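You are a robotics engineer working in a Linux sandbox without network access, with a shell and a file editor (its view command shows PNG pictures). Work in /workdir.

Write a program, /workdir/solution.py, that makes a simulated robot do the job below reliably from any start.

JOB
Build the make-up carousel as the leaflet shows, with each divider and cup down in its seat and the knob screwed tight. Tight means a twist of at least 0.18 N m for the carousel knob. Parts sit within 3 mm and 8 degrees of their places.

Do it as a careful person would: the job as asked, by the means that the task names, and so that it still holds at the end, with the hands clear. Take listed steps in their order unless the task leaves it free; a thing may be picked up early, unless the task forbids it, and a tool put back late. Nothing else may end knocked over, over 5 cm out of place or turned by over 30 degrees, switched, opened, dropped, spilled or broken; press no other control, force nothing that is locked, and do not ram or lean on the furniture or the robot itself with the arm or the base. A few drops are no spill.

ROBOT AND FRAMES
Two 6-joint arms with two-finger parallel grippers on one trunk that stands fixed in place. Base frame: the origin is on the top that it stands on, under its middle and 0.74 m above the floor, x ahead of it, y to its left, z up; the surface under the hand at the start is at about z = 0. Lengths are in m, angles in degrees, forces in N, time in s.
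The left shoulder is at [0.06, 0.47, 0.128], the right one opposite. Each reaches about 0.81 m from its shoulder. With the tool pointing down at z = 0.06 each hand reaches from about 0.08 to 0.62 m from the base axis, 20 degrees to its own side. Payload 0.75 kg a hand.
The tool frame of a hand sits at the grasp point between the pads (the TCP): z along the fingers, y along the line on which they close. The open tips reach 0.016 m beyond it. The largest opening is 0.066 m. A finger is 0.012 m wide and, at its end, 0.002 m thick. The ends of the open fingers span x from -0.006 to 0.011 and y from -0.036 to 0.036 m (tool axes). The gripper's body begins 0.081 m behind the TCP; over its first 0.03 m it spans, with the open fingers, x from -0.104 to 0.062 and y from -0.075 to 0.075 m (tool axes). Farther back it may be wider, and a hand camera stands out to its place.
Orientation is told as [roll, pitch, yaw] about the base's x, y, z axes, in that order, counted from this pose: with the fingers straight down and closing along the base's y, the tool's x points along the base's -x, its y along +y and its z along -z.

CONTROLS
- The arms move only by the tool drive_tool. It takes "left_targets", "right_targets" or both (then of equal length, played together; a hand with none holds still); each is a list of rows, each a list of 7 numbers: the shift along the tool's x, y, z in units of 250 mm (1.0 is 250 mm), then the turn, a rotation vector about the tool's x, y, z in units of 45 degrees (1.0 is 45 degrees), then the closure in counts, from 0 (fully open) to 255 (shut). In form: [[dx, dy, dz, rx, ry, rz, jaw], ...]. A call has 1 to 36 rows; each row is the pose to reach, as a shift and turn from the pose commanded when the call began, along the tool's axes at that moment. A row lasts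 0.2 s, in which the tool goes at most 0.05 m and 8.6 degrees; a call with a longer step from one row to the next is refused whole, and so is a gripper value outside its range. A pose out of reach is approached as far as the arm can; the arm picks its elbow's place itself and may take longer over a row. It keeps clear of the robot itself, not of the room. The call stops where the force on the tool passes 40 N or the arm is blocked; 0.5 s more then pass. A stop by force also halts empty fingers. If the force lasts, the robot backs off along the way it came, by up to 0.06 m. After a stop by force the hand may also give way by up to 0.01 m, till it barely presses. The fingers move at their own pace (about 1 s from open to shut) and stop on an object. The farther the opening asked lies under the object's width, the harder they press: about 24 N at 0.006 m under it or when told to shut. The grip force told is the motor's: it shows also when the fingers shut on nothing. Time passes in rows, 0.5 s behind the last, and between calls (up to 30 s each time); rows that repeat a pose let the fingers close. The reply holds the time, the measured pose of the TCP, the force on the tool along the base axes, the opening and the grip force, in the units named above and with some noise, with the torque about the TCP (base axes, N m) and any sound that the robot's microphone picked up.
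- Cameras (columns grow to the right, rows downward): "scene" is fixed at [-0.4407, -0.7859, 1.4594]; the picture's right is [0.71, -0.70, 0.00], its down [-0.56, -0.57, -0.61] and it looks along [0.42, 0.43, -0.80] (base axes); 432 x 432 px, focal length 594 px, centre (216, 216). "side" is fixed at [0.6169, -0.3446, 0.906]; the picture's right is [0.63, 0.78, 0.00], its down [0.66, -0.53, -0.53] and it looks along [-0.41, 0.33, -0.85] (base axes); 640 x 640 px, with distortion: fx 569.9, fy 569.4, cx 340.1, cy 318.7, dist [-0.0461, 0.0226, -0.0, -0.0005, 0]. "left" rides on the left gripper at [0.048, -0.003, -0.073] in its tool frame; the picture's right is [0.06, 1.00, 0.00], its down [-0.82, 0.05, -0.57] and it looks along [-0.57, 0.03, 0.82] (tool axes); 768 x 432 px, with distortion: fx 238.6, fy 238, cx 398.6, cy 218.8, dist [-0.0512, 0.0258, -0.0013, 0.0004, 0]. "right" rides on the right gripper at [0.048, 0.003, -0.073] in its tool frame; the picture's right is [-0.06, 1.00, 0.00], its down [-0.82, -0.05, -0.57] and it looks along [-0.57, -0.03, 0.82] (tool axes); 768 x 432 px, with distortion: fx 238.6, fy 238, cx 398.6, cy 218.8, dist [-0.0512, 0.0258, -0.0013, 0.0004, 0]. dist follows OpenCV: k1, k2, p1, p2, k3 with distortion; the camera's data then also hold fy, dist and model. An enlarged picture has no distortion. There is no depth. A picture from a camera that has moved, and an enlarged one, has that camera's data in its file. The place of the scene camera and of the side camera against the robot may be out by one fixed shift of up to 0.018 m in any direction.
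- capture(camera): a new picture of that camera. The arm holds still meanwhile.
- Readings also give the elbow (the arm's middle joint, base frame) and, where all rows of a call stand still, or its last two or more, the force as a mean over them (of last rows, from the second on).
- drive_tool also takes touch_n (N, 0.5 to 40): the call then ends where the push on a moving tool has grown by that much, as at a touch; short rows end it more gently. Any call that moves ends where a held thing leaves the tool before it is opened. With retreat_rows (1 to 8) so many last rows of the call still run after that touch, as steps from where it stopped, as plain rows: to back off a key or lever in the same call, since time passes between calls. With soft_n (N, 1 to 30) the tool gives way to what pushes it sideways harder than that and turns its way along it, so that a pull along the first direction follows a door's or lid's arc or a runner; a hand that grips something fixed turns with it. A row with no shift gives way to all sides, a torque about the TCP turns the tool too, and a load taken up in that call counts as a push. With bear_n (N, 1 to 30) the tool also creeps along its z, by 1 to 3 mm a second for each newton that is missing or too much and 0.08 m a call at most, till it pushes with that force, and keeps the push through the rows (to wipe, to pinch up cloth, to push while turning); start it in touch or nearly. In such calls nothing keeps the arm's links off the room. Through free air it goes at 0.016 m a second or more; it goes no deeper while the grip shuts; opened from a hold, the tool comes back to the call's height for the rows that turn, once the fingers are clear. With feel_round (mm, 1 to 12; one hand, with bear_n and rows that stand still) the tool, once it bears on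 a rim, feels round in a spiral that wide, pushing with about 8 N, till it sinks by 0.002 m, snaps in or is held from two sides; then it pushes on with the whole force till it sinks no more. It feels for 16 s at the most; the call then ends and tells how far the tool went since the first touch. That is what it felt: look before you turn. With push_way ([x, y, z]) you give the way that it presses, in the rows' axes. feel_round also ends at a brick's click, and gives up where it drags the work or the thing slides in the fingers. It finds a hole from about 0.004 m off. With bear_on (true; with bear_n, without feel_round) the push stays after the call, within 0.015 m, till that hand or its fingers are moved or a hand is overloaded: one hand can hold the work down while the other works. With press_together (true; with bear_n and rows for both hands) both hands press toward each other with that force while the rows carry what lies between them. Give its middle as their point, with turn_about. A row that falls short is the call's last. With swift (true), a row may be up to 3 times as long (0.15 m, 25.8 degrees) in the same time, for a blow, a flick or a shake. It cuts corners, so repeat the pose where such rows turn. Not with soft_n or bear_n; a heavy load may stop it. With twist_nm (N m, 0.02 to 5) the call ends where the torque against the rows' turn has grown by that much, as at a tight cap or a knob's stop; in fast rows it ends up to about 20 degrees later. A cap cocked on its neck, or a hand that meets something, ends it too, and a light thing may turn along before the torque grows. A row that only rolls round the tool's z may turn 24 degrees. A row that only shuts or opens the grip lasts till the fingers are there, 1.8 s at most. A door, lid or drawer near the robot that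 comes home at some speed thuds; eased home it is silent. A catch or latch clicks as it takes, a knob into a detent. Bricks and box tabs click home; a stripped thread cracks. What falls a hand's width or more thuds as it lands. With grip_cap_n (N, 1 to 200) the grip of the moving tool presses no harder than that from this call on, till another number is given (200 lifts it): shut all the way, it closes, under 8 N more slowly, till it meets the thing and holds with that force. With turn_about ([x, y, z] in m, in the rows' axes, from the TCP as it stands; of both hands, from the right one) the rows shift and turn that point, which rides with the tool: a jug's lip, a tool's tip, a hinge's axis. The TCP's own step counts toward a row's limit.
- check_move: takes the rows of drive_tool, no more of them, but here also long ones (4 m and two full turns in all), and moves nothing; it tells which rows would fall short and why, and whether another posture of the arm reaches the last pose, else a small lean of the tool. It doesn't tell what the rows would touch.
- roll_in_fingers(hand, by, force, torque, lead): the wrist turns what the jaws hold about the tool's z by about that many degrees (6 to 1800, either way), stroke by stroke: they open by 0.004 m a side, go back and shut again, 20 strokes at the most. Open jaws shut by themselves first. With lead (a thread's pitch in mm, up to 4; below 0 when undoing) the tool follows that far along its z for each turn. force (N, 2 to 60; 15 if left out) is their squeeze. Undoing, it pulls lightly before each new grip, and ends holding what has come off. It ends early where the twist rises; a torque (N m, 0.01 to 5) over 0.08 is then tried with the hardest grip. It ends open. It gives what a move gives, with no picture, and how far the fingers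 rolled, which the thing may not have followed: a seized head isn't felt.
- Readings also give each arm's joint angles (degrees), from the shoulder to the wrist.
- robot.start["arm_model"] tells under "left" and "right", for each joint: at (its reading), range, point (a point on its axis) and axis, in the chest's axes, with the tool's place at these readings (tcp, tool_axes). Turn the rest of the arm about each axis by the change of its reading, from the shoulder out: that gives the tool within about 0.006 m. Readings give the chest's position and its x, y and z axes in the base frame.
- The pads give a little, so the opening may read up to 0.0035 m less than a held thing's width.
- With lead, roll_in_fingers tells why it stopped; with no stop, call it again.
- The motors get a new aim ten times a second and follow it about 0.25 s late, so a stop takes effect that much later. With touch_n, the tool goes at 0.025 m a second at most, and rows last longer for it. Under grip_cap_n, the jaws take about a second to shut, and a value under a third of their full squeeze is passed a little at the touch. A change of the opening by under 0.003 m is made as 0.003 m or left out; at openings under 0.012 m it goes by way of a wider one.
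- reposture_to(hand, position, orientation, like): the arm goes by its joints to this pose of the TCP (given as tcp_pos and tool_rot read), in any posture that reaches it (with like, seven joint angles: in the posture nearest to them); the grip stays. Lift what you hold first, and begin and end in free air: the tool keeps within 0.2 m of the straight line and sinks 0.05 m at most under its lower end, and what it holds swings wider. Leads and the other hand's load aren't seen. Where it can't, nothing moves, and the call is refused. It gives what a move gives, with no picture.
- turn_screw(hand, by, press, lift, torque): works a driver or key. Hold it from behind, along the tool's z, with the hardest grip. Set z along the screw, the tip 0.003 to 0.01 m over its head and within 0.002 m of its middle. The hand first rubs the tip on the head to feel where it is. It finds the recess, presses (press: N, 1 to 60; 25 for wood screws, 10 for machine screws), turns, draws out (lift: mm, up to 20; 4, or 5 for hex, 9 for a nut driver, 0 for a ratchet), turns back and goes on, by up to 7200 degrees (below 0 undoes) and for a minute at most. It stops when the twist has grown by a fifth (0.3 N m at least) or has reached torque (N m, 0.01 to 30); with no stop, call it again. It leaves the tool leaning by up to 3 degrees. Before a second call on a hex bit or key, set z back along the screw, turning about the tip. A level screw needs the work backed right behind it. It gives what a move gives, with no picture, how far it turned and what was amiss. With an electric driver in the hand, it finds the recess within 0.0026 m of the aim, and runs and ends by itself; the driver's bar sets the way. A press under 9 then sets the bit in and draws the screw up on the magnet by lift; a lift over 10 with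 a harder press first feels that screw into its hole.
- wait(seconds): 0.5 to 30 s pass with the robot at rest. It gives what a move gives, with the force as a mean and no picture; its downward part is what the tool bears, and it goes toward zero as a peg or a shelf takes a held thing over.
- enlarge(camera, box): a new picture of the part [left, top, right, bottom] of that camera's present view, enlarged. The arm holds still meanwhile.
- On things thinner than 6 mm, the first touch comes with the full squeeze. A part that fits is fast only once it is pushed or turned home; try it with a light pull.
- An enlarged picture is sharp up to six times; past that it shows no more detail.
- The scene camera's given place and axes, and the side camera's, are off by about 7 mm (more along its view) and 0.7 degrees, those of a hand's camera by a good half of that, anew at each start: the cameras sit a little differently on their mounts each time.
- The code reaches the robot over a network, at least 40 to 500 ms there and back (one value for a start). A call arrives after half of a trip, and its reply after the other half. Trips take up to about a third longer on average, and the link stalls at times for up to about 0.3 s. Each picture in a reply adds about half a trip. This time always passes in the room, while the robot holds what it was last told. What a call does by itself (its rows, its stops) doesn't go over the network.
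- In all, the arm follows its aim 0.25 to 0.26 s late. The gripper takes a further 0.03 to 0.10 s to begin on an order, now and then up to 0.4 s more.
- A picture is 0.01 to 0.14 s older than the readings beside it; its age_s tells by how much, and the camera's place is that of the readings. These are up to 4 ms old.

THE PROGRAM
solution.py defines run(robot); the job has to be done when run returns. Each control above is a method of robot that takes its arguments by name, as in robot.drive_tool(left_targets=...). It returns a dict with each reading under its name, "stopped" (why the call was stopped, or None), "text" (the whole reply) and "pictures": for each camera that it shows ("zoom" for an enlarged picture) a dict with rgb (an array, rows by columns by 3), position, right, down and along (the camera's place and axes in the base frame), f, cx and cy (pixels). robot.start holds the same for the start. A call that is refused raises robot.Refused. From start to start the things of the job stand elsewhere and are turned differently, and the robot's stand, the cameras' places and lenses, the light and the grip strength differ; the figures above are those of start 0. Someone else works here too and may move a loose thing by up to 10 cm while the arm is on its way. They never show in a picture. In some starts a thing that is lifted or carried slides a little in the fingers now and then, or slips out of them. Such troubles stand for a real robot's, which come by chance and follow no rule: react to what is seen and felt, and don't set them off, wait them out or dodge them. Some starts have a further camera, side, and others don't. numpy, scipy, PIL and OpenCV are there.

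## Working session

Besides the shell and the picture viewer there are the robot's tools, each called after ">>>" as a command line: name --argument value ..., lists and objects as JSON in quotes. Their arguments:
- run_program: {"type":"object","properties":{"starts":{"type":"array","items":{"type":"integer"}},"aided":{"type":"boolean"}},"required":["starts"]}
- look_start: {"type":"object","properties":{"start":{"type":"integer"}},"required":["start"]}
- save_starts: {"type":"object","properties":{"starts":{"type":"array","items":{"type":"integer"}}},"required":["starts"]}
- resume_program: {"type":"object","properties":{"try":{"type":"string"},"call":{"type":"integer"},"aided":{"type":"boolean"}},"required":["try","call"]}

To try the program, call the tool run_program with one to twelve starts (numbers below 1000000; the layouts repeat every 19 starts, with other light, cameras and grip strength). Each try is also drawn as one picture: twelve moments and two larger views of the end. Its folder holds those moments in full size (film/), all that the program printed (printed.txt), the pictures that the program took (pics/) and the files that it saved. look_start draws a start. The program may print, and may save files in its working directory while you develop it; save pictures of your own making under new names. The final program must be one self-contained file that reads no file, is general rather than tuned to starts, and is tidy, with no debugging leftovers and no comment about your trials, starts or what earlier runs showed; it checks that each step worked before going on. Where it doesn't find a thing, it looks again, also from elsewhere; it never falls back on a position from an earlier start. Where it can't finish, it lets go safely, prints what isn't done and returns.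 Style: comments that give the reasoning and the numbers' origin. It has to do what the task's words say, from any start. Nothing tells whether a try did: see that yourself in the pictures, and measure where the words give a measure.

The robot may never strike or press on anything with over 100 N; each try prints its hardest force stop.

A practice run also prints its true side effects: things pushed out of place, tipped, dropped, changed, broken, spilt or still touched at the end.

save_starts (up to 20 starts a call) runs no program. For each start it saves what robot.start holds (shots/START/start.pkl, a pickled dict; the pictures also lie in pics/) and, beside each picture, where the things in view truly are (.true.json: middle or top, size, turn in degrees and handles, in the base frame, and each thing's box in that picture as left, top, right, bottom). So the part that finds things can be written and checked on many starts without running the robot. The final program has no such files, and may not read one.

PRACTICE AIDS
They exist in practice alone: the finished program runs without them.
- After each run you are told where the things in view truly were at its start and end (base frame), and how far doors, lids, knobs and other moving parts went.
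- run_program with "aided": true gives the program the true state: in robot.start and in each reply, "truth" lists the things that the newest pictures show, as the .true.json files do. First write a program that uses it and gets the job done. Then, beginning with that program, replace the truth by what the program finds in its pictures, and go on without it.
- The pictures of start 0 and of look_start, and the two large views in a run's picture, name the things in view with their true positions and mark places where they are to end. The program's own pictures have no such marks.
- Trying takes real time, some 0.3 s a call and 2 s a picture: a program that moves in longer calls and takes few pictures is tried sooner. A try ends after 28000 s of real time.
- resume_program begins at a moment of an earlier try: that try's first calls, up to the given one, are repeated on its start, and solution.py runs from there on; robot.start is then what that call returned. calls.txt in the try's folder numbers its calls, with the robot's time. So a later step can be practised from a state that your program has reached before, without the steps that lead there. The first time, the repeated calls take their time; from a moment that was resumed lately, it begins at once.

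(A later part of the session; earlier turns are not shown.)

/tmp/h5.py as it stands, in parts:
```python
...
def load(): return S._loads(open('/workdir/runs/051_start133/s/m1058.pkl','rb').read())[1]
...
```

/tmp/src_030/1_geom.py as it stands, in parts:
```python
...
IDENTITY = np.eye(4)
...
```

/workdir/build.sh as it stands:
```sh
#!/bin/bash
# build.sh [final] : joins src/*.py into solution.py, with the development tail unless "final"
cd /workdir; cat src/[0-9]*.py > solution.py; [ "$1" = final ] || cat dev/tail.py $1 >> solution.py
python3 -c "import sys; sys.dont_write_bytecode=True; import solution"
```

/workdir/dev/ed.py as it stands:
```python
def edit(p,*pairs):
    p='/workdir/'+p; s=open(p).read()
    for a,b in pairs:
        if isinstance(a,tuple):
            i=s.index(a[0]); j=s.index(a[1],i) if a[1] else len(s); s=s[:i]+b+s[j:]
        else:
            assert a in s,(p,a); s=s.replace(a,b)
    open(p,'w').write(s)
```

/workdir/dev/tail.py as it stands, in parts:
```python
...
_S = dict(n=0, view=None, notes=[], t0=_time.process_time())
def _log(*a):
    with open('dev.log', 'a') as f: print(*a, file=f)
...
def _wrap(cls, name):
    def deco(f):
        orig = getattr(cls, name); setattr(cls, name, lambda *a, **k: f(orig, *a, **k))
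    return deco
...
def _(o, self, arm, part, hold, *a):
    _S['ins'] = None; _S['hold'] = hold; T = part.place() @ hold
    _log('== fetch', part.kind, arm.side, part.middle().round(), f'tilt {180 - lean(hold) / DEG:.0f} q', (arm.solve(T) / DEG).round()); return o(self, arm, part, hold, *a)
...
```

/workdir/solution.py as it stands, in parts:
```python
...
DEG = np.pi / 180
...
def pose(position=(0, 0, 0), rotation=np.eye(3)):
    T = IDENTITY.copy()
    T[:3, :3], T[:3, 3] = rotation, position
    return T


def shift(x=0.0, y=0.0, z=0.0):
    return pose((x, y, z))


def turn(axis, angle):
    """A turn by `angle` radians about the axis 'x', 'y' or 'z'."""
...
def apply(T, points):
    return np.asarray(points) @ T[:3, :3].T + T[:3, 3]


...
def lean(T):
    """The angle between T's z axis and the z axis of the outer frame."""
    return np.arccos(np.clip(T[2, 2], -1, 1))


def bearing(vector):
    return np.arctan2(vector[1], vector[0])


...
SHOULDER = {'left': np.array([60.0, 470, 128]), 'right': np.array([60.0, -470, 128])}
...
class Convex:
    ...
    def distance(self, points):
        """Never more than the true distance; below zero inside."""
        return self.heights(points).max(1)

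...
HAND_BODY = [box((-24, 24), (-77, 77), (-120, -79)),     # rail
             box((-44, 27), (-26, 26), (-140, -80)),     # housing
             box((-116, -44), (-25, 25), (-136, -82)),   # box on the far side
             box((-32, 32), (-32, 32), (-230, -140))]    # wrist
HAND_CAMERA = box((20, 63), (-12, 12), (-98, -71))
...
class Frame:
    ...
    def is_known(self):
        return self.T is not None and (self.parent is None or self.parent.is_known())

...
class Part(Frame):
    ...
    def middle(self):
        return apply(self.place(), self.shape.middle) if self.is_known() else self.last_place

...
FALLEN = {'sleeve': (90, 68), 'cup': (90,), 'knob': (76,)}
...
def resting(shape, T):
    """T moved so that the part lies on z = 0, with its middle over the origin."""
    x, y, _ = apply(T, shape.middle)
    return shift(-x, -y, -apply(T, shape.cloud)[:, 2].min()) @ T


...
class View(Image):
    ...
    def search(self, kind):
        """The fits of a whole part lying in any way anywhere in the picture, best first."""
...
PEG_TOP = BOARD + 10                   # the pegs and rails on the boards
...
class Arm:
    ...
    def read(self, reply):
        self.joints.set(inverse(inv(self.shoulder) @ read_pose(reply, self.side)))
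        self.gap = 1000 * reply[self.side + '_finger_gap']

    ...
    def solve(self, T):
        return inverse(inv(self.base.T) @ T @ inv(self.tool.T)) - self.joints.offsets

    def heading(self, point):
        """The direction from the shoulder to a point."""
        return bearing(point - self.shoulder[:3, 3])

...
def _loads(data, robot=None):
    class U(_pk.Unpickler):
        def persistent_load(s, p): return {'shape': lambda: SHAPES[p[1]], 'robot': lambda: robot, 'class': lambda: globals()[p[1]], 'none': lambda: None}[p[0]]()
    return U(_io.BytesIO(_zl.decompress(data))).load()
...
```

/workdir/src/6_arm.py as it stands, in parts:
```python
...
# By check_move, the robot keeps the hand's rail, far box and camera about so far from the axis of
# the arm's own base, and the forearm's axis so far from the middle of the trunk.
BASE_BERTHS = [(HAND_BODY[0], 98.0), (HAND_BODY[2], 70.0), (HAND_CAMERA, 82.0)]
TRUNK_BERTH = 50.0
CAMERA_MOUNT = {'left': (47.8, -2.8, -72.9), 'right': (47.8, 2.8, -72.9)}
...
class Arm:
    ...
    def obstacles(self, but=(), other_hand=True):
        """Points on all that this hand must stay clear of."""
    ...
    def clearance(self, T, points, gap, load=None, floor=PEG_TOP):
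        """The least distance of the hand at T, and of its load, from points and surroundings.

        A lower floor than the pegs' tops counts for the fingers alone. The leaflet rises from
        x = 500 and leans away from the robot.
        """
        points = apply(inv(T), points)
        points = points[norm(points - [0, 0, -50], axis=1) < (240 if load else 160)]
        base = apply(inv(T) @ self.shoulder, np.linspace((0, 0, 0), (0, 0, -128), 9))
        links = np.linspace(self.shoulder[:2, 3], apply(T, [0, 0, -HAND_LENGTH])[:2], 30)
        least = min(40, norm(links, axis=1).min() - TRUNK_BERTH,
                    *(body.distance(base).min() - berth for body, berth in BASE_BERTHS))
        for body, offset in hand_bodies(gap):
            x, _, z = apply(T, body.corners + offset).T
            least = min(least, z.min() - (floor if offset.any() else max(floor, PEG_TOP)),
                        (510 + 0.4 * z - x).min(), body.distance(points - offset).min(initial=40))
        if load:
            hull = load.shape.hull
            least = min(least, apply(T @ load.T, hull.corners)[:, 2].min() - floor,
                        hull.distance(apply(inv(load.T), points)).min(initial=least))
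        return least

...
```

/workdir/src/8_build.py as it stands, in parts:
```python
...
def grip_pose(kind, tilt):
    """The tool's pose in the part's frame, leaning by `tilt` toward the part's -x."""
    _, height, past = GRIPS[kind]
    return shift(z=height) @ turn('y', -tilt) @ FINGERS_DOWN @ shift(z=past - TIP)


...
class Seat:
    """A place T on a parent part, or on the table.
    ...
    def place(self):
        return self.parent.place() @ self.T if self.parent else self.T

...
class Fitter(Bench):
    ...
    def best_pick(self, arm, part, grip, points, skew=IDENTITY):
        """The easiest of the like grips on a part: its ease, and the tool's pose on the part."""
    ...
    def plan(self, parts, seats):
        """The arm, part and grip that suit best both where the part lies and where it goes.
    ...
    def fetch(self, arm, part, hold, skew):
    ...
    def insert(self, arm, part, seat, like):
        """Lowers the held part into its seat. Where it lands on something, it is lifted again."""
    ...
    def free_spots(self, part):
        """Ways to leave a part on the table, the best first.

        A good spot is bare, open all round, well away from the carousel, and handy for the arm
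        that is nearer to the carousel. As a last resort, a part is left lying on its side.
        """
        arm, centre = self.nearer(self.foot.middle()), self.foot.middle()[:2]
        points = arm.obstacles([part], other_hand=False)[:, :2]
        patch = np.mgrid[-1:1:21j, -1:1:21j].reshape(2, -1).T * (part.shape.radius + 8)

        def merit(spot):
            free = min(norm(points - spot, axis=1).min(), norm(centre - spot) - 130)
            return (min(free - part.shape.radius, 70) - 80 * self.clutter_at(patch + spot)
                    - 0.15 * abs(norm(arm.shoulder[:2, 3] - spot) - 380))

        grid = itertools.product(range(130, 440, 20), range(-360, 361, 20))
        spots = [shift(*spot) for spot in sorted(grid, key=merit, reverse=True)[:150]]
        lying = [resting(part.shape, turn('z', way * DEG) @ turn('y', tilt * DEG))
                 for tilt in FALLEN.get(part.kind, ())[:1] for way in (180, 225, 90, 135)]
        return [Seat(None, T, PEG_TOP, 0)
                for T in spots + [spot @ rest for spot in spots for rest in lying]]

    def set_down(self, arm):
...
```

```bash
cd /workdir; python3 - <<'E'
import sys; sys.path.insert(0,'dev')
from ed import edit
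edit('src/8_build.py',
 ("""        spots = [shift(*spot) for spot in sorted(grid, key=merit, reverse=True)[:150]]
        lying = [resting(part.shape, turn('z', way * DEG) @ turn('y', tilt * DEG))
                 for tilt in FALLEN.get(part.kind, ())[:1] for way in (180, 225, 90, 135)]
        return [Seat(None, T, PEG_TOP, 0)
                for T in spots + [spot @ rest for spot in spots for rest in lying]]
""", """        spots = [shift(*spot) for spot in sorted(grid, key=merit, reverse=True)[:150]]
        lying = [spot @ turn('z', arm.heading(spot[:3, 3]) + way * DEG)
                 @ resting(part.shape, turn('y', -tilt * DEG))  # with its top toward the arm
                 for tilt in FALLEN.get(part.kind, ())[:1] for spot in spots for way in (0, 45, -45)]
        return [Seat(None, T, PEG_TOP, 0) for T in spots + lying]
"""))
E
awk 'length>100' src/*.py; ./build.sh
cat > /tmp/h6.py <<'E'
import sys; sys.path.insert(0,'/workdir'); sys.dont_write_bytecode=True
import solution as S, numpy as np, itertools, os, time, glob, re
from solution import *
os.chdir('/tmp'); n=0
for d in sorted(glob.glob('/workdir/runs/05[01]_*'))[int(sys.argv[1])::2]:
    log=open(d+'/dev.log').read()
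    for kind,call,side,pos,tilt,q in re.findall(r'== mount ([a-z ]+) call (\d+)\n== fetch [a-z ]+ (left|right) \[(.*?)\] tilt (\d+) q \[(.*?)\]',log):
        q=np.array(q.split(),float); p=np.array(pos.split(),float)
        if np.hypot(p[0]-60,abs(p[1])-470)>300: continue
        job=S._loads(open(f'{d}/s/m{call}.pkl','rb').read())[1]
        seats=next([s for s in ss if not s.part] for k,ss in job.steps if k==kind and any(not s.part for s in ss))
        loose=[x for x in job.kit[kind] if x.is_known() and x.seat is None]
        n+=1
        try: arm,part,hold,skew=job.plan([x for x in loose if x.parent] or loose,seats)
        except Trouble: print(d[-12:],kind,p,'NONE'); continue
        q2=arm.solve(part.place()@skew@hold)/DEG
        if abs(q2-q).max()>3: print(d[-12:],kind,p,side,tilt,q,'->',arm.side,part.middle().round(),round(180-lean(hold)/DEG),round(bearing(skew[:,0])/DEG),q2.round(),flush=True)
print(n)
E
python3 /tmp/h6.py 0 > /tmp/a & python3 /tmp/h6.py 1 > /tmp/b; wait; cat /tmp/a /tmp/b; python3 /tmp/h5.py 0 | sed -n 4,6p
```

```text
                 for tilt in FALLEN.get(part.kind, ())[:1] for spot in spots for way in (0, 45, -45)]
050_start125 divider [190. 379.  35.] left 10 [-30. -12. 135.  -4.  64. 149.] -> left [190. 379.  35.] 40 0 [-20.  12. 123. -12.  82. -17.]
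050_start125 cup [ 124. -338.   25.] right 20 [  68.   -9.  137.   -4.   63. -151.] -> right [ 124. -338.   25.] 30 0 [ 71.   1. 131.  -6.  71.  18.]
051_start131 divider [192. 374.  35.] left 10 [-30. -10. 134.  -4.  66. 155.] -> left [192. 374.  35.] 30 0 [-22.   6. 125.  -9.  78. -15.]
65
050_start122 divider [190. 376.  35.] left 10 [-29. -10. 135.  -7.  64. 153.] -> left [190. 376.  35.] 30 0 [-21.   6. 126. -12.  77. -17.]
050_start122 cup [ 123. -333.   25.] right 20 [  70.   -5.  135.   -3.   65. -150.] -> right [ 123. -333.   25.] 20 0 [ 75.  -3. 134.  -7.  66.  22.]
050_start130 cup [ 181. -370.   26.] right 20 [  46.  -14.  140.   -6.   58. -144.] -> right [ 181. -370.   26.] 20 0 [ 52. -12. 139. -10.  59.  30.]
051_start132 cup [ 130. -327.   26.] right 20 [  67.   -8.  136.   -3.   62. -142.] -> right [ 130. -327.   26.] 30 0 [  61.   -1.  132.    2.   68. -150.]
051_start136 divider [190. 375.  35.] left 10 [-28. -11. 135.  -8.  64. 153.] -> left [190. 375.  35.] 30 0 [-20.   5. 126. -14.  77. -17.]
051_start136 cup [ 149. -356.   25.] right 20 [ 50. -12. 139.   2.  61. 152.] -> right [ 149. -356.   25.] 30 0 [ 47.  -2. 133.   4.  68. -19.]
68
(238, -414) 135 r tilt -80 skew 10 seat -1.0 -> down [134.  17.] 90: l tilt -70 skew 0 seat 1.6 (1s) (7s)
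(238, -414) 180 r tilt -110 skew 0 seat -1.0 -> down [134.  17.] 90: l tilt -70 skew 0 seat 1.6 (1s) (6s)
(238, -414) 225 r tilt -100 skew 0 seat -1.0 -> down [134.  17.] 90: l tilt -70 skew 0 seat 1.6 (1s) (7s)
```

```bash
cd /workdir; cat > /tmp/k3.py <<'E'
import sys; sys.path.insert(0,'/workdir'); sys.dont_write_bytecode=True
import numpy as np, pickle, re
from solution import *
out=pickle.load(open('/workdir/runs/054_start218/base.pkl','rb'))
def dist(side,T):
    base=apply(inv(T)@pose(SHOULDER[side]),np.linspace((0,0,0),(0,0,-128),9))
    return np.array([b.distance(base) for b in (HAND_BODY[0],HAND_BODY[2],HAND_CAMERA)])
bad=[];good=[]
for side,Ts,text in out:
    m=re.search(r'fall short: row ([\d, ]+) \(row \d+: ([^;]*)',text)
    rows=[int(x) for x in m[1].split(',')] if m else []
    good+=[dist(side,T) for i,T in enumerate(Ts) if i+1 not in rows]
    if rows and 'meet' in m[2]: bad.append(dist(side,Ts[rows[0]-1]))
good,bad=np.array(good),np.array(bad)
for top,bot in (0,0),(50,50),(70,70),(30,80),(35,85),(40,80),(40,90),(30,95),(45,85):
    ok=lambda d:(d[:,0].min(1)>99.5)&(d[:,2].min(1)>83.5)&((d[:,1]-np.linspace(top,bot,9)).min(1)>1.5)
    print(top,bot,'missed',ok(bad).sum(),'refused',(~ok(good)).sum())
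E
python3 /tmp/k3.py
```

```text
0 0 missed 23 refused 1487
50 50 missed 16 refused 1574
70 70 missed 10 refused 1684
30 80 missed 14 refused 1566
35 85 missed 13 refused 1599
40 80 missed 14 refused 1592
40 90 missed 9 refused 1639
30 95 missed 9 refused 1635
45 85 missed 11 refused 1629
```

```bash
cd /workdir; python3 - <<'E'
import sys; sys.path.insert(0,'dev')
from ed import edit
edit('src/6_arm.py',
 ("""# the arm's own base, and the forearm's axis so far from the middle of the trunk.
BASE_BERTHS = [(HAND_BODY[0], 98.0), (HAND_BODY[2], 70.0), (HAND_CAMERA, 82.0)]
""", """# the arm's own base, which widens downward, and the forearm's axis so far from the trunk's middle.
BASE_AXIS = np.linspace((0, 0, 0), (0, 0, -128), 9)  # from the shoulder
BASE_BERTHS = [(HAND_BODY[0], 98.0), (HAND_BODY[2], np.linspace(30, 95, 9)), (HAND_CAMERA, 82.0)]
"""),
 ("np.linspace((0, 0, 0), (0, 0, -128), 9))\n        links", "BASE_AXIS)\n        links"),
 ("*(body.distance(base).min() - berth for", "*((body.distance(base) - berth).min() for"))
edit('src/8_build.py',
 ("""                 for tilt in FALLEN.get(part.kind, ())[:1] for spot in spots for way in (0, 45, -45)]
""", """                 for tilt in FALLEN.get(part.kind, ())[:1]
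                 for spot in spots for way in (0, 45, -45)]
"""))
E
awk 'length>100' src/*.py; ./build.sh; python3 /tmp/h6.py 0 > /tmp/a & python3 /tmp/h6.py 1 > /tmp/b; wait; cat /tmp/a /tmp/b; python3 /tmp/h5.py 0 > /tmp/a & python3 /tmp/h5.py 1 > /tmp/b; wait; cat /tmp/a /tmp/b
```

```text
65
050_start130 cup [ 181. -370.   26.] right 20 [  46.  -14.  140.   -6.   58. -144.] -> right [ 181. -370.   26.] 30 0 [  41.   -7.  135.   -1.   63. -151.]
68
(238, -414) 0 r tilt 40 skew 0 seat 0.9 (1s)
(238, -414) 45 r tilt 40 skew 0 seat 0.9 (2s)
(238, -414) 90 r tilt 40 skew 0 seat 0.9 (1s)
(238, -414) 135 r tilt -80 skew 10 seat -1.0 -> down [134.  17.] 90: l tilt -70 skew 0 seat 1.6 (1s) (7s)
(238, -414) 180 r tilt -100 skew 0 seat -1.0 -> down [134.  17.] 90: l tilt -70 skew 0 seat 1.6 (1s) (7s)
(238, -414) 225 r tilt -90 skew 0 seat -1.0 -> down [134.  17.] 90: l tilt -70 skew 0 seat 1.6 (1s) (7s)
(238, -414) 270 r tilt 40 skew 0 seat 0.9 (1s)
(238, -414) 315 r tilt 40 skew 0 seat 0.9 (1s)
(170, -380) 0 r tilt 40 skew 0 seat 0.9 (1s)
(170, -380) 45 r tilt 40 skew 0 seat 0.9 (5s)
(170, -380) 90 r tilt 40 skew 0 seat 0.9 (1s)
(170, -380) 135 NONE
(170, -380) 180 NONE
(170, -380) 225 r tilt -110 skew 0 seat -1.0 -> down [134.  17.] 90: l tilt -70 skew 0 seat 1.6 (1s) (5s)
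(170, -380) 270 NONE
(170, -380) 315 NONE
```

```bash
cd /workdir; cat > dev/x_flat.py <<'E'
_ways = ways_to_grip
@_wrap(Job, 'fill')
def _(o, self, kind, seats):
    if kind == 'sleeve' and not _S.get('laid') and norm(self.foot.middle()[:2] - [320, 33]) > 9:
        _S['laid'] = 1; k = int(abs(self.robot.start['left_tcp_pos'][2]) * 1e4) % 5
        what = ('cup', 'knob', 'cup', 'sleeve', 'knob')[k]
        options = [(self.best_pick(arm, part, grip_pose(what, 50 * DEG), arm.obstacles(other_hand=False)), arm, part)
                   for arm in self.scene.arms for part in self.kit[what] if part.is_known()]
        (ease, hold), arm, part = max(options, key=lambda o: o[0][0])
        _log('== INJECT', what, ease)
        if ease > 0.3:
            self.fetch(arm, part, hold, IDENTITY)
            spots = self.free_spots; self.free_spots = lambda p: spots(p)[150:]
            try: self.set_down(arm)
            finally: del self.free_spots
            part.flat = True
    return o(self, kind, seats)
_snap0 = _snap
def _snap(name):
    if 'free_spots' not in vars(_S['bench']): _snap0(name)
@_wrap(Fitter, 'plan')
def _(o, self, parts, seats):
    global ways_to_grip
    flat = [p for p in parts if getattr(p, 'flat', 0)]
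    if flat:
        flat[0].flat = False; parts = flat; _log('== FLAT plan')
        ways_to_grip = lambda: [w for w in _ways() if abs(w[1]) > 85 * DEG]
    try: return o(self, parts, seats)
    finally: ways_to_grip = _ways
E
sed -i 's/T = part.place() @ hold$/T = part.place() @ a[0] @ hold/' dev/tail.py; grep -n "a\[0\] @ hold" dev/tail.py | cut -c1-120; ./build.sh dev/x_flat.py
```

```text
135:    _S['ins'] = None; _S['hold'] = hold; T = part.place() @ a[0] @ hold
```

>>> run_program --starts '[218,222,223,224,225,226,227,228,229,230,232,234]' --aided true

```text
start 218: the program ran to its end; ended at 2724 s after 1617 calls; force stops 0; side effects: none; picture: runs/055_start218/film.png
truly, at the start (base frame, m): carousel foot middle [0.322, 0.03, 0.026], turned -90.0 degrees; glide ring middle [0.256, 0.142, 0.011], turned -98.0 degrees; turntable tray middle [0.377, 0.267, 0.079], turned -87.0 degrees; carousel divider middle [0.217, 0.369, 0.035], turned 3.0 degrees; carousel divider middle [0.22, 0.319, 0.035], turned 3.0 degrees; carousel divider middle [0.222, 0.269, 0.035], turned 3.0 degrees; carousel divider middle [0.225, 0.219, 0.035], turned 3.0 degrees; carousel sleeve middle [0.156, -0.187, 0.011], turned 85.0 degrees; cup tray middle [0.408, -0.257, 0.016], turned -90.0 degrees; brush cup middle [0.195, -0.074, 0.029], turned -46.0 degrees; brush cup middle [0.236, -0.176, 0.029], turned -128.0 degrees; brush cup middle [0.302, -0.253, 0.029], turned -95.0 degrees; brush cup middle [0.182, -0.347, 0.026], turned 49.0 degrees; carousel sleeve middle [0.326, -0.157, 0.023], turned -6.0 degrees; ring dish middle [0.445, 0.01, 0.008], turned 76.0 degrees; carousel knob middle [0.483, -0.087, 0.022], turned -2.0 degrees
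truly, at the end (base frame, m): carousel foot middle [0.323, 0.031, 0.026], turned -90.0 degrees; glide ring middle [0.323, 0.03, 0.021], turned -155.0 degrees; turntable tray middle [0.323, 0.03, 0.098], turned -179.0 degrees; carousel divider middle [0.373, 0.03, 0.057], turned -180.0 degrees; carousel divider middle [0.275, 0.03, 0.057], turned 0.0 degrees; carousel divider middle [0.324, -0.02, 0.057], turned 91.0 degrees; carousel divider middle [0.322, 0.08, 0.057], turned -90.0 degrees; carousel sleeve middle [0.323, 0.03, 0.126], turned 180.0 degrees; cup tray middle [0.323, 0.03, 0.099], turned 180.0 degrees; brush cup middle [0.358, 0.065, 0.115], turned -121.0 degrees; brush cup middle [0.287, -0.004, 0.115], turned 175.0 degrees; brush cup middle [0.288, 0.066, 0.115], turned -158.0 degrees; brush cup middle [0.357, -0.005, 0.115], turned 153.0 degrees; carousel sleeve middle [0.323, 0.03, 0.072], turned 0.0 degrees; ring dish middle [0.323, 0.03, 0.151], turned -90.0 degrees; carousel knob middle [0.323, 0.03, 0.174], turned -60.0 degrees

start 222: the program ran to its end; ended at 4060 s after 2052 calls; force stops 0; side effects: none; picture: runs/055_start222/film.png
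truly, at the start (base frame, m): carousel foot middle [0.376, -0.027, 0.026], turned 0.0 degrees; glide ring middle [0.194, 0.094, 0.011], turned -13.0 degrees; turntable tray middle [0.397, 0.215, 0.079], turned -90.0 degrees; carousel divider middle [0.242, 0.325, 0.035], turned 0.0 degrees; carousel divider middle [0.242, 0.275, 0.035], turned 0.0 degrees; carousel divider middle [0.242, 0.225, 0.035], turned 0.0 degrees; carousel divider middle [0.242, 0.175, 0.035], turned 0.0 degrees; carousel sleeve middle [0.276, -0.149, 0.023], turned 54.0 degrees; cup tray middle [0.408, -0.307, 0.016], turned -90.0 degrees; brush cup middle [0.185, -0.108, 0.026], turned 177.0 degrees; brush cup middle [0.23, -0.221, 0.029], turned -90.0 degrees; brush cup middle [0.262, -0.298, 0.029], turned 86.0 degrees; brush cup middle [0.146, -0.303, 0.023], turned -45.0 degrees; carousel sleeve middle [0.294, -0.201, 0.023], turned -171.0 degrees; ring dish middle [0.438, -0.14, 0.014], turned -1.0 degrees; carousel knob middle [0.362, -0.135, 0.022], turned 147.0 degrees
truly, at the end (base frame, m): carousel foot middle [0.376, -0.028, 0.026], turned 0.0 degrees; glide ring middle [0.376, -0.028, 0.021], turned -3.0 degrees; turntable tray middle [0.376, -0.028, 0.098], turned -89.0 degrees; carousel divider middle [0.329, -0.029, 0.057], turned 0.0 degrees; carousel divider middle [0.377, -0.077, 0.057], turned 91.0 degrees; carousel divider middle [0.425, -0.025, 0.057], turned -179.0 degrees; carousel divider middle [0.376, 0.019, 0.057], turned -90.0 degrees; carousel sleeve middle [0.376, -0.028, 0.126], turned 90.0 degrees; cup tray middle [0.376, -0.028, 0.099], turned 1.0 degrees; brush cup middle [0.42, -0.067, 0.115], turned 132.0 degrees; brush cup middle [0.411, 0.007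, 0.115], turned -103.0 degrees; brush cup middle [0.342, -0.064, 0.115], turned 88.0 degrees; brush cup middle [0.341, 0.006, 0.115], turned 1.0 degrees; carousel sleeve middle [0.376, -0.028, 0.072], turned 1.0 degrees; ring dish middle [0.376, -0.028, 0.151], turned 0.0 degrees; carousel knob middle [0.433, -0.104, 0.016], turned 152.0 degrees
Stopped because the fingers missed the knob. Still to do: tighten the knob, see that the dividers are upright.

start 223: the program ran to its end; ended at 2474 s after 1504 calls; force stops 0; side effects: none; picture: runs/055_start223/film.png
truly, at the start (base frame, m): carousel foot middle [0.307, -0.032, 0.026], turned -89.0 degrees; glide ring middle [0.364, 0.295, 0.011], turned -37.0 degrees; turntable tray middle [0.383, 0.16, 0.079], turned 177.0 degrees; carousel divider middle [0.242, 0.325, 0.035], turned 0.0 degrees; carousel divider middle [0.242, 0.275, 0.035], turned 0.0 degrees; carousel divider middle [0.242, 0.225, 0.035], turned 0.0 degrees; carousel divider middle [0.242, 0.175, 0.035], turned 0.0 degrees; carousel sleeve middle [0.302, -0.155, 0.023], turned -90.0 degrees; cup tray middle [0.408, -0.307, 0.016], turned -90.0 degrees; brush cup middle [0.23, -0.153, 0.029], turned -90.0 degrees; brush cup middle [0.23, -0.221, 0.029], turned -90.0 degrees; brush cup middle [0.219, -0.276, 0.029], turned 103.0 degrees; brush cup middle [0.149, -0.347, 0.023], turned -114.0 degrees; carousel sleeve middle [0.27, -0.273, 0.023], turned -32.0 degrees; ring dish middle [0.452, 0.01, 0.008], turned 10.0 degrees; carousel knob middle [0.476, -0.079, 0.016], turned 134.0 degrees
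truly, at the end (base frame, m): carousel foot middle [0.306, -0.032, 0.026], turned -89.0 degrees; glide ring middle [0.306, -0.031, 0.021], turned -112.0 degrees; turntable tray middle [0.306, -0.032, 0.098], turned 178.0 degrees; carousel divider middle [0.355, -0.033, 0.057], turned 178.0 degrees; carousel divider middle [0.256, -0.03, 0.057], turned -2.0 degrees; carousel divider middle [0.308, 0.017, 0.057], turned -92.0 degrees; carousel divider middle [0.304, -0.081, 0.057], turned 88.0 degrees; carousel sleeve middle [0.306, -0.032, 0.072], turned -3.0 degrees; cup tray middle [0.306, -0.032, 0.099], turned -3.0 degrees; brush cup middle [0.269, -0.065, 0.115], turned -106.0 degrees; brush cup middle [0.34, -0.068, 0.115], turned -77.0 degrees; brush cup middle [0.343, 0.002, 0.115], turned 98.0 degrees; brush cup middle [0.273, 0.005, 0.115], turned 152.0 degrees; carousel sleeve middle [0.306, -0.032, 0.126], turned -93.0 degrees; ring dish middle [0.306, -0.032, 0.151], turned -3.0 degrees; carousel knob middle [0.306, -0.032, 0.174], turned 146.0 degrees

start 224: the program ran to its end; ended at 2512 s after 1393 calls; force stops 0; side effects: none; picture: runs/055_start224/film.png
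truly, at the start (base frame, m): carousel foot middle [0.32, 0.068, 0.026], turned -90.0 degrees; glide ring middle [0.224, 0.187, 0.011], turned 0.0 degrees; turntable tray middle [0.406, 0.28, 0.079], turned -85.0 degrees; carousel divider middle [0.237, 0.421, 0.035], turned 1.0 degrees; carousel divider middle [0.238, 0.371, 0.035], turned 1.0 degrees; carousel divider middle [0.238, 0.321, 0.035], turned 1.0 degrees; carousel divider middle [0.239, 0.271, 0.035], turned 1.0 degrees; carousel sleeve middle [0.275, -0.043, 0.023], turned 66.0 degrees; cup tray middle [0.408, -0.207, 0.016], turned -90.0 degrees; brush cup middle [0.194, -0.063, 0.029], turned 93.0 degrees; brush cup middle [0.23, -0.121, 0.029], turned -90.0 degrees; brush cup middle [0.253, -0.184, 0.029], turned -111.0 degrees; brush cup middle [0.2, -0.188, 0.029], turned -66.0 degrees; carousel sleeve middle [0.305, -0.104, 0.023], turned -154.0 degrees; ring dish middle [0.448, -0.021, 0.014], turned 71.0 degrees; carousel knob middle [0.422, 0.124, 0.016], turned -12.0 degrees
truly, at the end (base frame, m): carousel foot middle [0.321, 0.069, 0.026], turned -90.0 degrees; glide ring middle [0.321, 0.069, 0.021], turned -72.0 degrees; turntable tray middle [0.321, 0.07, 0.098], turned -86.0 degrees; carousel divider middle [0.371, 0.073, 0.057], turned -176.0 degrees; carousel divider middle [0.325, 0.022, 0.057], turned 94.0 degrees; carousel divider middle [0.272, 0.066, 0.057], turned 4.0 degrees; carousel divider middle [0.318, 0.119, 0.057], turned -86.0 degrees; carousel sleeve middle [0.321, 0.069, 0.126], turned 93.0 degrees; cup tray middle [0.321, 0.069, 0.099], turned -88.0 degrees; brush cup middle [0.287, 0.033, 0.115], turned 77.0 degrees; brush cup middle [0.284, 0.104, 0.115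], turned -71.0 degrees; brush cup middle [0.355, 0.105, 0.115], turned -123.0 degrees; brush cup middle [0.358, 0.035, 0.115], turned -35.0 degrees; carousel sleeve middle [0.321, 0.07, 0.072], turned -87.0 degrees; ring dish middle [0.321, 0.069, 0.151], turned 93.0 degrees; carousel knob middle [0.321, 0.07, 0.174], turned 14.0 degrees

start 225: the program ran to its end; ended at 2633 s after 1497 calls; force stops 0; side effects: none; picture: runs/055_start225/film.png
truly, at the start (base frame, m): carousel foot middle [0.294, -0.012, 0.026], turned -88.0 degrees; glide ring middle [0.198, 0.108, 0.011], turned -85.0 degrees; turntable tray middle [0.393, 0.213, 0.079], turned -91.0 degrees; carousel divider middle [0.239, 0.324, 0.035], turned -1.0 degrees; carousel divider middle [0.239, 0.274, 0.035], turned -1.0 degrees; carousel divider middle [0.238, 0.224, 0.035], turned -1.0 degrees; carousel divider middle [0.238, 0.174, 0.035], turned -1.0 degrees; carousel sleeve middle [0.334, -0.141, 0.023], turned -118.0 degrees; cup tray middle [0.408, -0.307, 0.016], turned -90.0 degrees; brush cup middle [0.181, -0.149, 0.027], turned -79.0 degrees; brush cup middle [0.281, -0.202, 0.029], turned 13.0 degrees; brush cup middle [0.23, -0.289, 0.029], turned -90.0 degrees; brush cup middle [0.181, -0.37, 0.027], turned 97.0 degrees; carousel sleeve middle [0.283, -0.309, 0.023], turned -65.0 degrees; ring dish middle [0.459, -0.182, 0.014], turned -37.0 degrees; carousel knob middle [0.423, -0.06, 0.016], turned -142.0 degrees
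truly, at the end (base frame, m): carousel foot middle [0.294, -0.012, 0.026], turned -88.0 degrees; glide ring middle [0.294, -0.012, 0.021], turned -108.0 degrees; turntable tray middle [0.294, -0.012, 0.098], turned -96.0 degrees; carousel divider middle [0.245, -0.007, 0.057], turned -6.0 degrees; carousel divider middle [0.289, -0.062, 0.057], turned 84.0 degrees; carousel divider middle [0.344, -0.018, 0.057], turned 174.0 degrees; carousel divider middle [0.299, 0.036, 0.057], turned -96.0 degrees; carousel sleeve middle [0.294, -0.012, 0.072], turned -6.0 degrees; cup tray middle [0.294, -0.013, 0.099], turned -96.0 degrees; brush cup middle [0.334, 0.019, 0.115], turned -83.0 degrees; brush cup middle [0.326, -0.052, 0.115], turned 49.0 degrees; brush cup middle [0.256, -0.044, 0.115], turned -68.0 degrees; brush cup middle [0.263, 0.026, 0.115], turned 40.0 degrees; carousel sleeve middle [0.294, -0.013, 0.126], turned -7.0 degrees; ring dish middle [0.294, -0.013, 0.151], turned 83.0 degrees; carousel knob middle [0.294, -0.012, 0.174], turned 115.0 degrees

start 226: the program ran to its end; ended at 2558 s after 1447 calls; force stops 0; side effects: none; picture: runs/055_start226/film.png
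truly, at the start (base frame, m): carousel foot middle [0.277, 0.035, 0.026], turned -92.0 degrees; glide ring middle [0.226, 0.186, 0.011], turned -95.0 degrees; turntable tray middle [0.359, 0.238, 0.079], turned 174.0 degrees; carousel divider middle [0.192, 0.375, 0.035], turned 0.0 degrees; carousel divider middle [0.192, 0.325, 0.035], turned 0.0 degrees; carousel divider middle [0.192, 0.275, 0.035], turned 0.0 degrees; carousel divider middle [0.192, 0.225, 0.035], turned 0.0 degrees; carousel sleeve middle [0.243, -0.328, 0.023], turned -30.0 degrees; cup tray middle [0.358, -0.257, 0.016], turned -90.0 degrees; brush cup middle [0.166, -0.08, 0.029], turned 160.0 degrees; brush cup middle [0.18, -0.171, 0.029], turned -90.0 degrees; brush cup middle [0.198, -0.256, 0.029], turned -74.0 degrees; brush cup middle [0.154, -0.338, 0.029], turned 106.0 degrees; carousel sleeve middle [0.3, -0.153, 0.023], turned -18.0 degrees; ring dish middle [0.392, 0.08, 0.008], turned 93.0 degrees; carousel knob middle [0.36, -0.124, 0.022], turned 89.0 degrees
truly, at the end (base frame, m): carousel foot middle [0.278, 0.035, 0.026], turned -92.0 degrees; glide ring middle [0.278, 0.036, 0.021], turned 46.0 degrees; turntable tray middle [0.278, 0.035, 0.098], turned -178.0 degrees; carousel divider middle [0.277, 0.085, 0.057], turned 92.0 degrees; carousel divider middle [0.329, 0.036, 0.057], turned 2.0 degrees; carousel divider middle [0.228, 0.034, 0.057], turned 2.0 degrees; carousel divider middle [0.279, -0.013, 0.057], turned 91.0 degrees; carousel sleeve middle [0.278, 0.035, 0.072], turned 92.0 degrees; cup tray middle [0.278, 0.035, 0.099], turned -87.0 degrees; brush cup middle [0.312, 0.071, 0.115], turned 147.0 degrees; brush cup middle [0.315, 0.002, 0.115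], turned 76.0 degrees; brush cup middle [0.245, -0.002, 0.115], turned -73.0 degrees; brush cup middle [0.241, 0.068, 0.115], turned -12.0 degrees; carousel sleeve middle [0.278, 0.035, 0.126], turned 1.0 degrees; ring dish middle [0.278, 0.035, 0.151], turned 91.0 degrees; carousel knob middle [0.278, 0.035, 0.174], turned -49.0 degrees

start 227: the program ran to its end; ended at 2700 s after 1517 calls; force stops 0; side effects: none; picture: runs/055_start227/film.png
truly, at the start (base frame, m): carousel foot middle [0.274, 0.032, 0.026], turned -90.0 degrees; glide ring middle [0.161, 0.165, 0.011], turned -147.0 degrees; turntable tray middle [0.345, 0.234, 0.079], turned 82.0 degrees; carousel divider middle [0.185, 0.375, 0.035], turned 3.0 degrees; carousel divider middle [0.187, 0.325, 0.035], turned 3.0 degrees; carousel divider middle [0.19, 0.275, 0.035], turned 3.0 degrees; carousel divider middle [0.193, 0.226, 0.035], turned 3.0 degrees; carousel sleeve middle [0.239, -0.081, 0.023], turned -81.0 degrees; cup tray middle [0.358, -0.257, 0.016], turned -90.0 degrees; brush cup middle [0.163, -0.08, 0.029], turned 25.0 degrees; brush cup middle [0.18, -0.171, 0.029], turned -90.0 degrees; brush cup middle [0.192, -0.245, 0.029], turned 171.0 degrees; brush cup middle [0.128, -0.328, 0.026], turned -63.0 degrees; carousel sleeve middle [0.24, -0.254, 0.023], turned 80.0 degrees; ring dish middle [0.352, -0.093, 0.014], turned 169.0 degrees; carousel knob middle [0.414, 0.068, 0.016], turned -119.0 degrees
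truly, at the end (base frame, m): carousel foot middle [0.275, 0.032, 0.026], turned -90.0 degrees; glide ring middle [0.275, 0.032, 0.021], turned -72.0 degrees; turntable tray middle [0.275, 0.033, 0.098], turned 106.0 degrees; carousel divider middle [0.261, 0.081, 0.057], turned 107.0 degrees; carousel divider middle [0.322, 0.047, 0.057], turned 17.0 degrees; carousel divider middle [0.227, 0.019, 0.057], turned 17.0 degrees; carousel divider middle [0.289, -0.015, 0.057], turned 106.0 degrees; carousel sleeve middle [0.275, 0.033, 0.072], turned 16.0 degrees; cup tray middle [0.275, 0.033, 0.099], turned -74.0 degrees; brush cup middle [0.251, -0.011, 0.115], turned 40.0 degrees; brush cup middle [0.319, 0.009, 0.115], turned -61.0 degrees; brush cup middle [0.3, 0.077, 0.115], turned -175.0 degrees; brush cup middle [0.231, 0.057, 0.115], turned -118.0 degrees; carousel sleeve middle [0.275, 0.033, 0.126], turned -164.0 degrees; ring dish middle [0.275, 0.033, 0.151], turned -162.0 degrees; carousel knob middle [0.275, 0.033, 0.174], turned -76.0 degrees

start 228: the program ran to its end; ended at 2531 s after 1508 calls; force stops 0; side effects: none; picture: runs/055_start228/film.png
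truly, at the start (base frame, m): carousel foot middle [0.33, 0.024, 0.026], turned -95.0 degrees; glide ring middle [0.259, 0.141, 0.011], turned -18.0 degrees; turntable tray middle [0.391, 0.271, 0.079], turned -87.0 degrees; carousel divider middle [0.231, 0.374, 0.035], turned 3.0 degrees; carousel divider middle [0.233, 0.324, 0.035], turned 3.0 degrees; carousel divider middle [0.235, 0.274, 0.035], turned 3.0 degrees; carousel divider middle [0.237, 0.224, 0.035], turned 3.0 degrees; carousel sleeve middle [0.275, -0.087, 0.023], turned -70.0 degrees; cup tray middle [0.408, -0.257, 0.016], turned -90.0 degrees; brush cup middle [0.181, -0.156, 0.027], turned 139.0 degrees; brush cup middle [0.258, -0.153, 0.029], turned -70.0 degrees; brush cup middle [0.221, -0.249, 0.029], turned 170.0 degrees; brush cup middle [0.225, -0.376, 0.023], turned 96.0 degrees; carousel sleeve middle [0.422, -0.15, 0.023], turned 131.0 degrees; ring dish middle [0.471, -0.063, 0.013], turned -179.0 degrees; carousel knob middle [0.482, 0.049, 0.016], turned 162.0 degrees
truly, at the end (base frame, m): carousel foot middle [0.33, 0.027, 0.026], turned -95.0 degrees; glide ring middle [0.33, 0.026, 0.021], turned -62.0 degrees; turntable tray middle [0.33, 0.027, 0.098], turned -96.0 degrees; carousel divider middle [0.281, 0.032, 0.057], turned -6.0 degrees; carousel divider middle [0.325, -0.023, 0.057], turned 84.0 degrees; carousel divider middle [0.335, 0.077, 0.057], turned -96.0 degrees; carousel divider middle [0.379, 0.022, 0.057], turned 174.0 degrees; carousel sleeve middle [0.33, 0.027, 0.126], turned -95.0 degrees; cup tray middle [0.33, 0.027, 0.099], turned -93.0 degrees; brush cup middle [0.367, 0.06, 0.115], turned 17.0 degrees; brush cup middle [0.293, -0.007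, 0.115], turned -60.0 degrees; brush cup middle [0.364, -0.01, 0.115], turned -164.0 degrees; brush cup middle [0.297, 0.064, 0.115], turned 105.0 degrees; carousel sleeve middle [0.33, 0.027, 0.072], turned -95.0 degrees; ring dish middle [0.33, 0.027, 0.151], turned 174.0 degrees; carousel knob middle [0.33, 0.027, 0.174], turned -63.0 degrees

start 229: the program ran to its end; ended at 2881 s after 1512 calls; force stops 0; side effects: none; picture: runs/055_start229/film.png
truly, at the start (base frame, m): carousel foot middle [0.255, 0.072, 0.026], turned -95.0 degrees; glide ring middle [0.262, 0.192, 0.011], turned -170.0 degrees; turntable tray middle [0.395, 0.351, 0.079], turned -81.0 degrees; carousel divider middle [0.228, 0.421, 0.035], turned 3.0 degrees; carousel divider middle [0.23, 0.371, 0.035], turned 3.0 degrees; carousel divider middle [0.232, 0.321, 0.035], turned 3.0 degrees; carousel divider middle [0.235, 0.271, 0.035], turned 3.0 degrees; carousel sleeve middle [0.321, -0.039, 0.023], turned -14.0 degrees; cup tray middle [0.408, -0.207, 0.016], turned -90.0 degrees; brush cup middle [0.252, -0.053, 0.029], turned 28.0 degrees; brush cup middle [0.23, -0.121, 0.029], turned -90.0 degrees; brush cup middle [0.276, -0.184, 0.029], turned 177.0 degrees; brush cup middle [0.2, -0.289, 0.029], turned -4.0 degrees; carousel sleeve middle [0.224, -0.178, 0.023], turned -111.0 degrees; ring dish middle [0.388, -0.002, 0.012], turned 102.0 degrees; carousel knob middle [0.427, -0.094, 0.022], turned 33.0 degrees
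truly, at the end (base frame, m): carousel foot middle [0.256, 0.074, 0.026], turned -95.0 degrees; glide ring middle [0.256, 0.073, 0.021], turned 164.0 degrees; turntable tray middle [0.256, 0.074, 0.098], turned -71.0 degrees; carousel divider middle [0.239, 0.122, 0.057], turned 110.0 degrees; carousel divider middle [0.209, 0.057, 0.057], turned 20.0 degrees; carousel divider middle [0.272, 0.028, 0.057], turned 109.0 degrees; carousel divider middle [0.303, 0.09, 0.057], turned -161.0 degrees; carousel sleeve middle [0.256, 0.074, 0.126], turned 19.0 degrees; cup tray middle [0.256, 0.074, 0.099], turned -72.0 degrees; brush cup middle [0.234, 0.03, 0.115], turned 62.0 degrees; brush cup middle [0.212, 0.096, 0.115], turned 95.0 degrees; brush cup middle [0.301, 0.052, 0.115], turned -133.0 degrees; brush cup middle [0.278, 0.118, 0.115], turned 28.0 degrees; carousel sleeve middle [0.256, 0.074, 0.072], turned 19.0 degrees; ring dish middle [0.256, 0.074, 0.151], turned 110.0 degrees; carousel knob middle [0.256, 0.074, 0.174], turned -66.0 degrees

start 230: the program ran to its end; ended at 2716 s after 1439 calls; force stops 0; side effects: none; picture: runs/055_start230/film.png
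truly, at the start (base frame, m): carousel foot middle [0.252, 0.037, 0.026], turned -83.0 degrees; glide ring middle [0.192, 0.165, 0.011], turned -90.0 degrees; turntable tray middle [0.347, 0.265, 0.079], turned -90.0 degrees; carousel divider middle [0.192, 0.375, 0.035], turned 0.0 degrees; carousel divider middle [0.192, 0.325, 0.035], turned 0.0 degrees; carousel divider middle [0.192, 0.275, 0.035], turned 0.0 degrees; carousel divider middle [0.192, 0.225, 0.035], turned 0.0 degrees; carousel sleeve middle [0.194, -0.071, 0.023], turned 76.0 degrees; cup tray middle [0.358, -0.257, 0.016], turned -90.0 degrees; brush cup middle [0.206, -0.117, 0.029], turned -172.0 degrees; brush cup middle [0.218, -0.177, 0.029], turned 13.0 degrees; brush cup middle [0.18, -0.239, 0.029], turned -90.0 degrees; brush cup middle [0.085, -0.304, 0.023], turned -105.0 degrees; carousel sleeve middle [0.236, -0.264, 0.023], turned -77.0 degrees; ring dish middle [0.408, -0.023, 0.008], turned -5.0 degrees; carousel knob middle [0.406, -0.148, 0.022], turned -32.0 degrees
truly, at the end (base frame, m): carousel foot middle [0.252, 0.037, 0.026], turned -83.0 degrees; glide ring middle [0.252, 0.037, 0.021], turned -87.0 degrees; turntable tray middle [0.252, 0.038, 0.098], turned 18.0 degrees; carousel divider middle [0.238, 0.085, 0.057], turned 108.0 degrees; carousel divider middle [0.206, 0.023, 0.057], turned -163.0 degrees; carousel divider middle [0.3, 0.053, 0.057], turned -163.0 degrees; carousel divider middle [0.267, -0.009, 0.057], turned 107.0 degrees; carousel sleeve middle [0.252, 0.038, 0.126], turned 106.0 degrees; cup tray middle [0.252, 0.038, 0.099], turned -74.0 degrees; brush cup middle [0.296, 0.014, 0.115], turned -129.0 degrees; brush cup middle [0.228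, -0.005, 0.115], turned 41.0 degrees; brush cup middle [0.277, 0.081, 0.115], turned -80.0 degrees; brush cup middle [0.209, 0.063, 0.115], turned 76.0 degrees; carousel sleeve middle [0.252, 0.038, 0.072], turned 17.0 degrees; ring dish middle [0.253, 0.038, 0.151], turned 17.0 degrees; carousel knob middle [0.252, 0.038, 0.174], turned -110.0 degrees

start 232: the program ran to its end; ended at 2654 s after 1476 calls; force stops 0; side effects: none; picture: runs/055_start232/film.png
truly, at the start (base frame, m): carousel foot middle [0.343, 0.031, 0.026], turned 177.0 degrees; glide ring middle [0.217, 0.123, 0.01], turned -87.0 degrees; turntable tray middle [0.358, 0.246, 0.079], turned 178.0 degrees; carousel divider middle [0.19, 0.371, 0.035], turned 0.0 degrees; carousel divider middle [0.191, 0.321, 0.035], turned 0.0 degrees; carousel divider middle [0.191, 0.271, 0.035], turned 0.0 degrees; carousel divider middle [0.191, 0.221, 0.035], turned 0.0 degrees; carousel sleeve middle [0.253, -0.103, 0.023], turned -89.0 degrees; cup tray middle [0.361, -0.253, 0.016], turned -89.0 degrees; brush cup middle [0.181, -0.102, 0.029], turned -89.0 degrees; brush cup middle [0.182, -0.17, 0.029], turned -89.0 degrees; brush cup middle [0.216, -0.25, 0.029], turned 152.0 degrees; brush cup middle [0.199, -0.321, 0.029], turned 78.0 degrees; carousel sleeve middle [0.23, -0.198, 0.023], turned -121.0 degrees; ring dish middle [0.406, -0.097, 0.014], turned 12.0 degrees; carousel knob middle [0.328, -0.112, 0.022], turned 91.0 degrees
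truly, at the end (base frame, m): carousel foot middle [0.343, 0.031, 0.026], turned 177.0 degrees; glide ring middle [0.344, 0.031, 0.021], turned -121.0 degrees; turntable tray middle [0.343, 0.031, 0.098], turned -178.0 degrees; carousel divider middle [0.342, 0.082, 0.057], turned -88.0 degrees; carousel divider middle [0.344, -0.019, 0.057], turned 91.0 degrees; carousel divider middle [0.294, 0.03, 0.057], turned 2.0 degrees; carousel divider middle [0.393, 0.032, 0.057], turned -179.0 degrees; carousel sleeve middle [0.343, 0.031, 0.072], turned 1.0 degrees; cup tray middle [0.343, 0.031, 0.099], turned -89.0 degrees; brush cup middle [0.379, -0.004, 0.115], turned -73.0 degrees; brush cup middle [0.309, -0.005, 0.115], turned -92.0 degrees; brush cup middle [0.306, 0.065, 0.115], turned 121.0 degrees; brush cup middle [0.377, 0.067, 0.115], turned 167.0 degrees; carousel sleeve middle [0.343, 0.031, 0.126], turned -89.0 degrees; ring dish middle [0.343, 0.031, 0.151], turned 1.0 degrees; carousel knob middle [0.343, 0.031, 0.174], turned -72.0 degrees

start 234: the program ran to its end; ended at 2587 s after 1568 calls; force stops 0; side effects: none; picture: runs/055_start234/film.png
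truly, at the start (base frame, m): carousel foot middle [0.315, -0.017, 0.026], turned -92.0 degrees; glide ring middle [0.282, 0.094, 0.011], turned 179.0 degrees; turntable tray middle [0.397, 0.215, 0.079], turned -90.0 degrees; carousel divider middle [0.242, 0.325, 0.035], turned 0.0 degrees; carousel divider middle [0.242, 0.275, 0.035], turned 0.0 degrees; carousel divider middle [0.242, 0.225, 0.035], turned 0.0 degrees; carousel divider middle [0.242, 0.175, 0.035], turned 0.0 degrees; carousel sleeve middle [0.333, -0.185, 0.023], turned 89.0 degrees; cup tray middle [0.408, -0.307, 0.016], turned -90.0 degrees; brush cup middle [0.205, -0.137, 0.029], turned 35.0 degrees; brush cup middle [0.23, -0.221, 0.029], turned -90.0 degrees; brush cup middle [0.281, -0.281, 0.029], turned -17.0 degrees; brush cup middle [0.153, -0.281, 0.023], turned -21.0 degrees; carousel sleeve middle [0.224, -0.316, 0.023], turned 84.0 degrees; ring dish middle [0.44, -0.024, 0.008], turned -48.0 degrees; carousel knob middle [0.44, -0.094, 0.014], turned 38.0 degrees
truly, at the end (base frame, m): carousel foot middle [0.314, -0.019, 0.026], turned -92.0 degrees; glide ring middle [0.314, -0.018, 0.021], turned 164.0 degrees; turntable tray middle [0.314, -0.018, 0.098], turned -91.0 degrees; carousel divider middle [0.264, -0.017, 0.057], turned -1.0 degrees; carousel divider middle [0.313, -0.068, 0.057], turned 88.0 degrees; carousel divider middle [0.364, -0.019, 0.057], turned 179.0 degrees; carousel divider middle [0.315, 0.03, 0.057], turned -92.0 degrees; carousel sleeve middle [0.314, -0.018, 0.072], turned 179.0 degrees; cup tray middle [0.314, -0.018, 0.099], turned -2.0 degrees; brush cup middle [0.349, -0.055, 0.115], turned 48.0 degrees; brush cup middle [0.35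, 0.016, 0.115], turned -92.0 degrees; brush cup middle [0.278, -0.052, 0.115], turned -3.0 degrees; brush cup middle [0.279, 0.018, 0.115], turned 22.0 degrees; carousel sleeve middle [0.314, -0.018, 0.126], turned 88.0 degrees; ring dish middle [0.314, -0.018, 0.151], turned -92.0 degrees; carousel knob middle [0.314, -0.018, 0.174], turned -51.0 degrees
```

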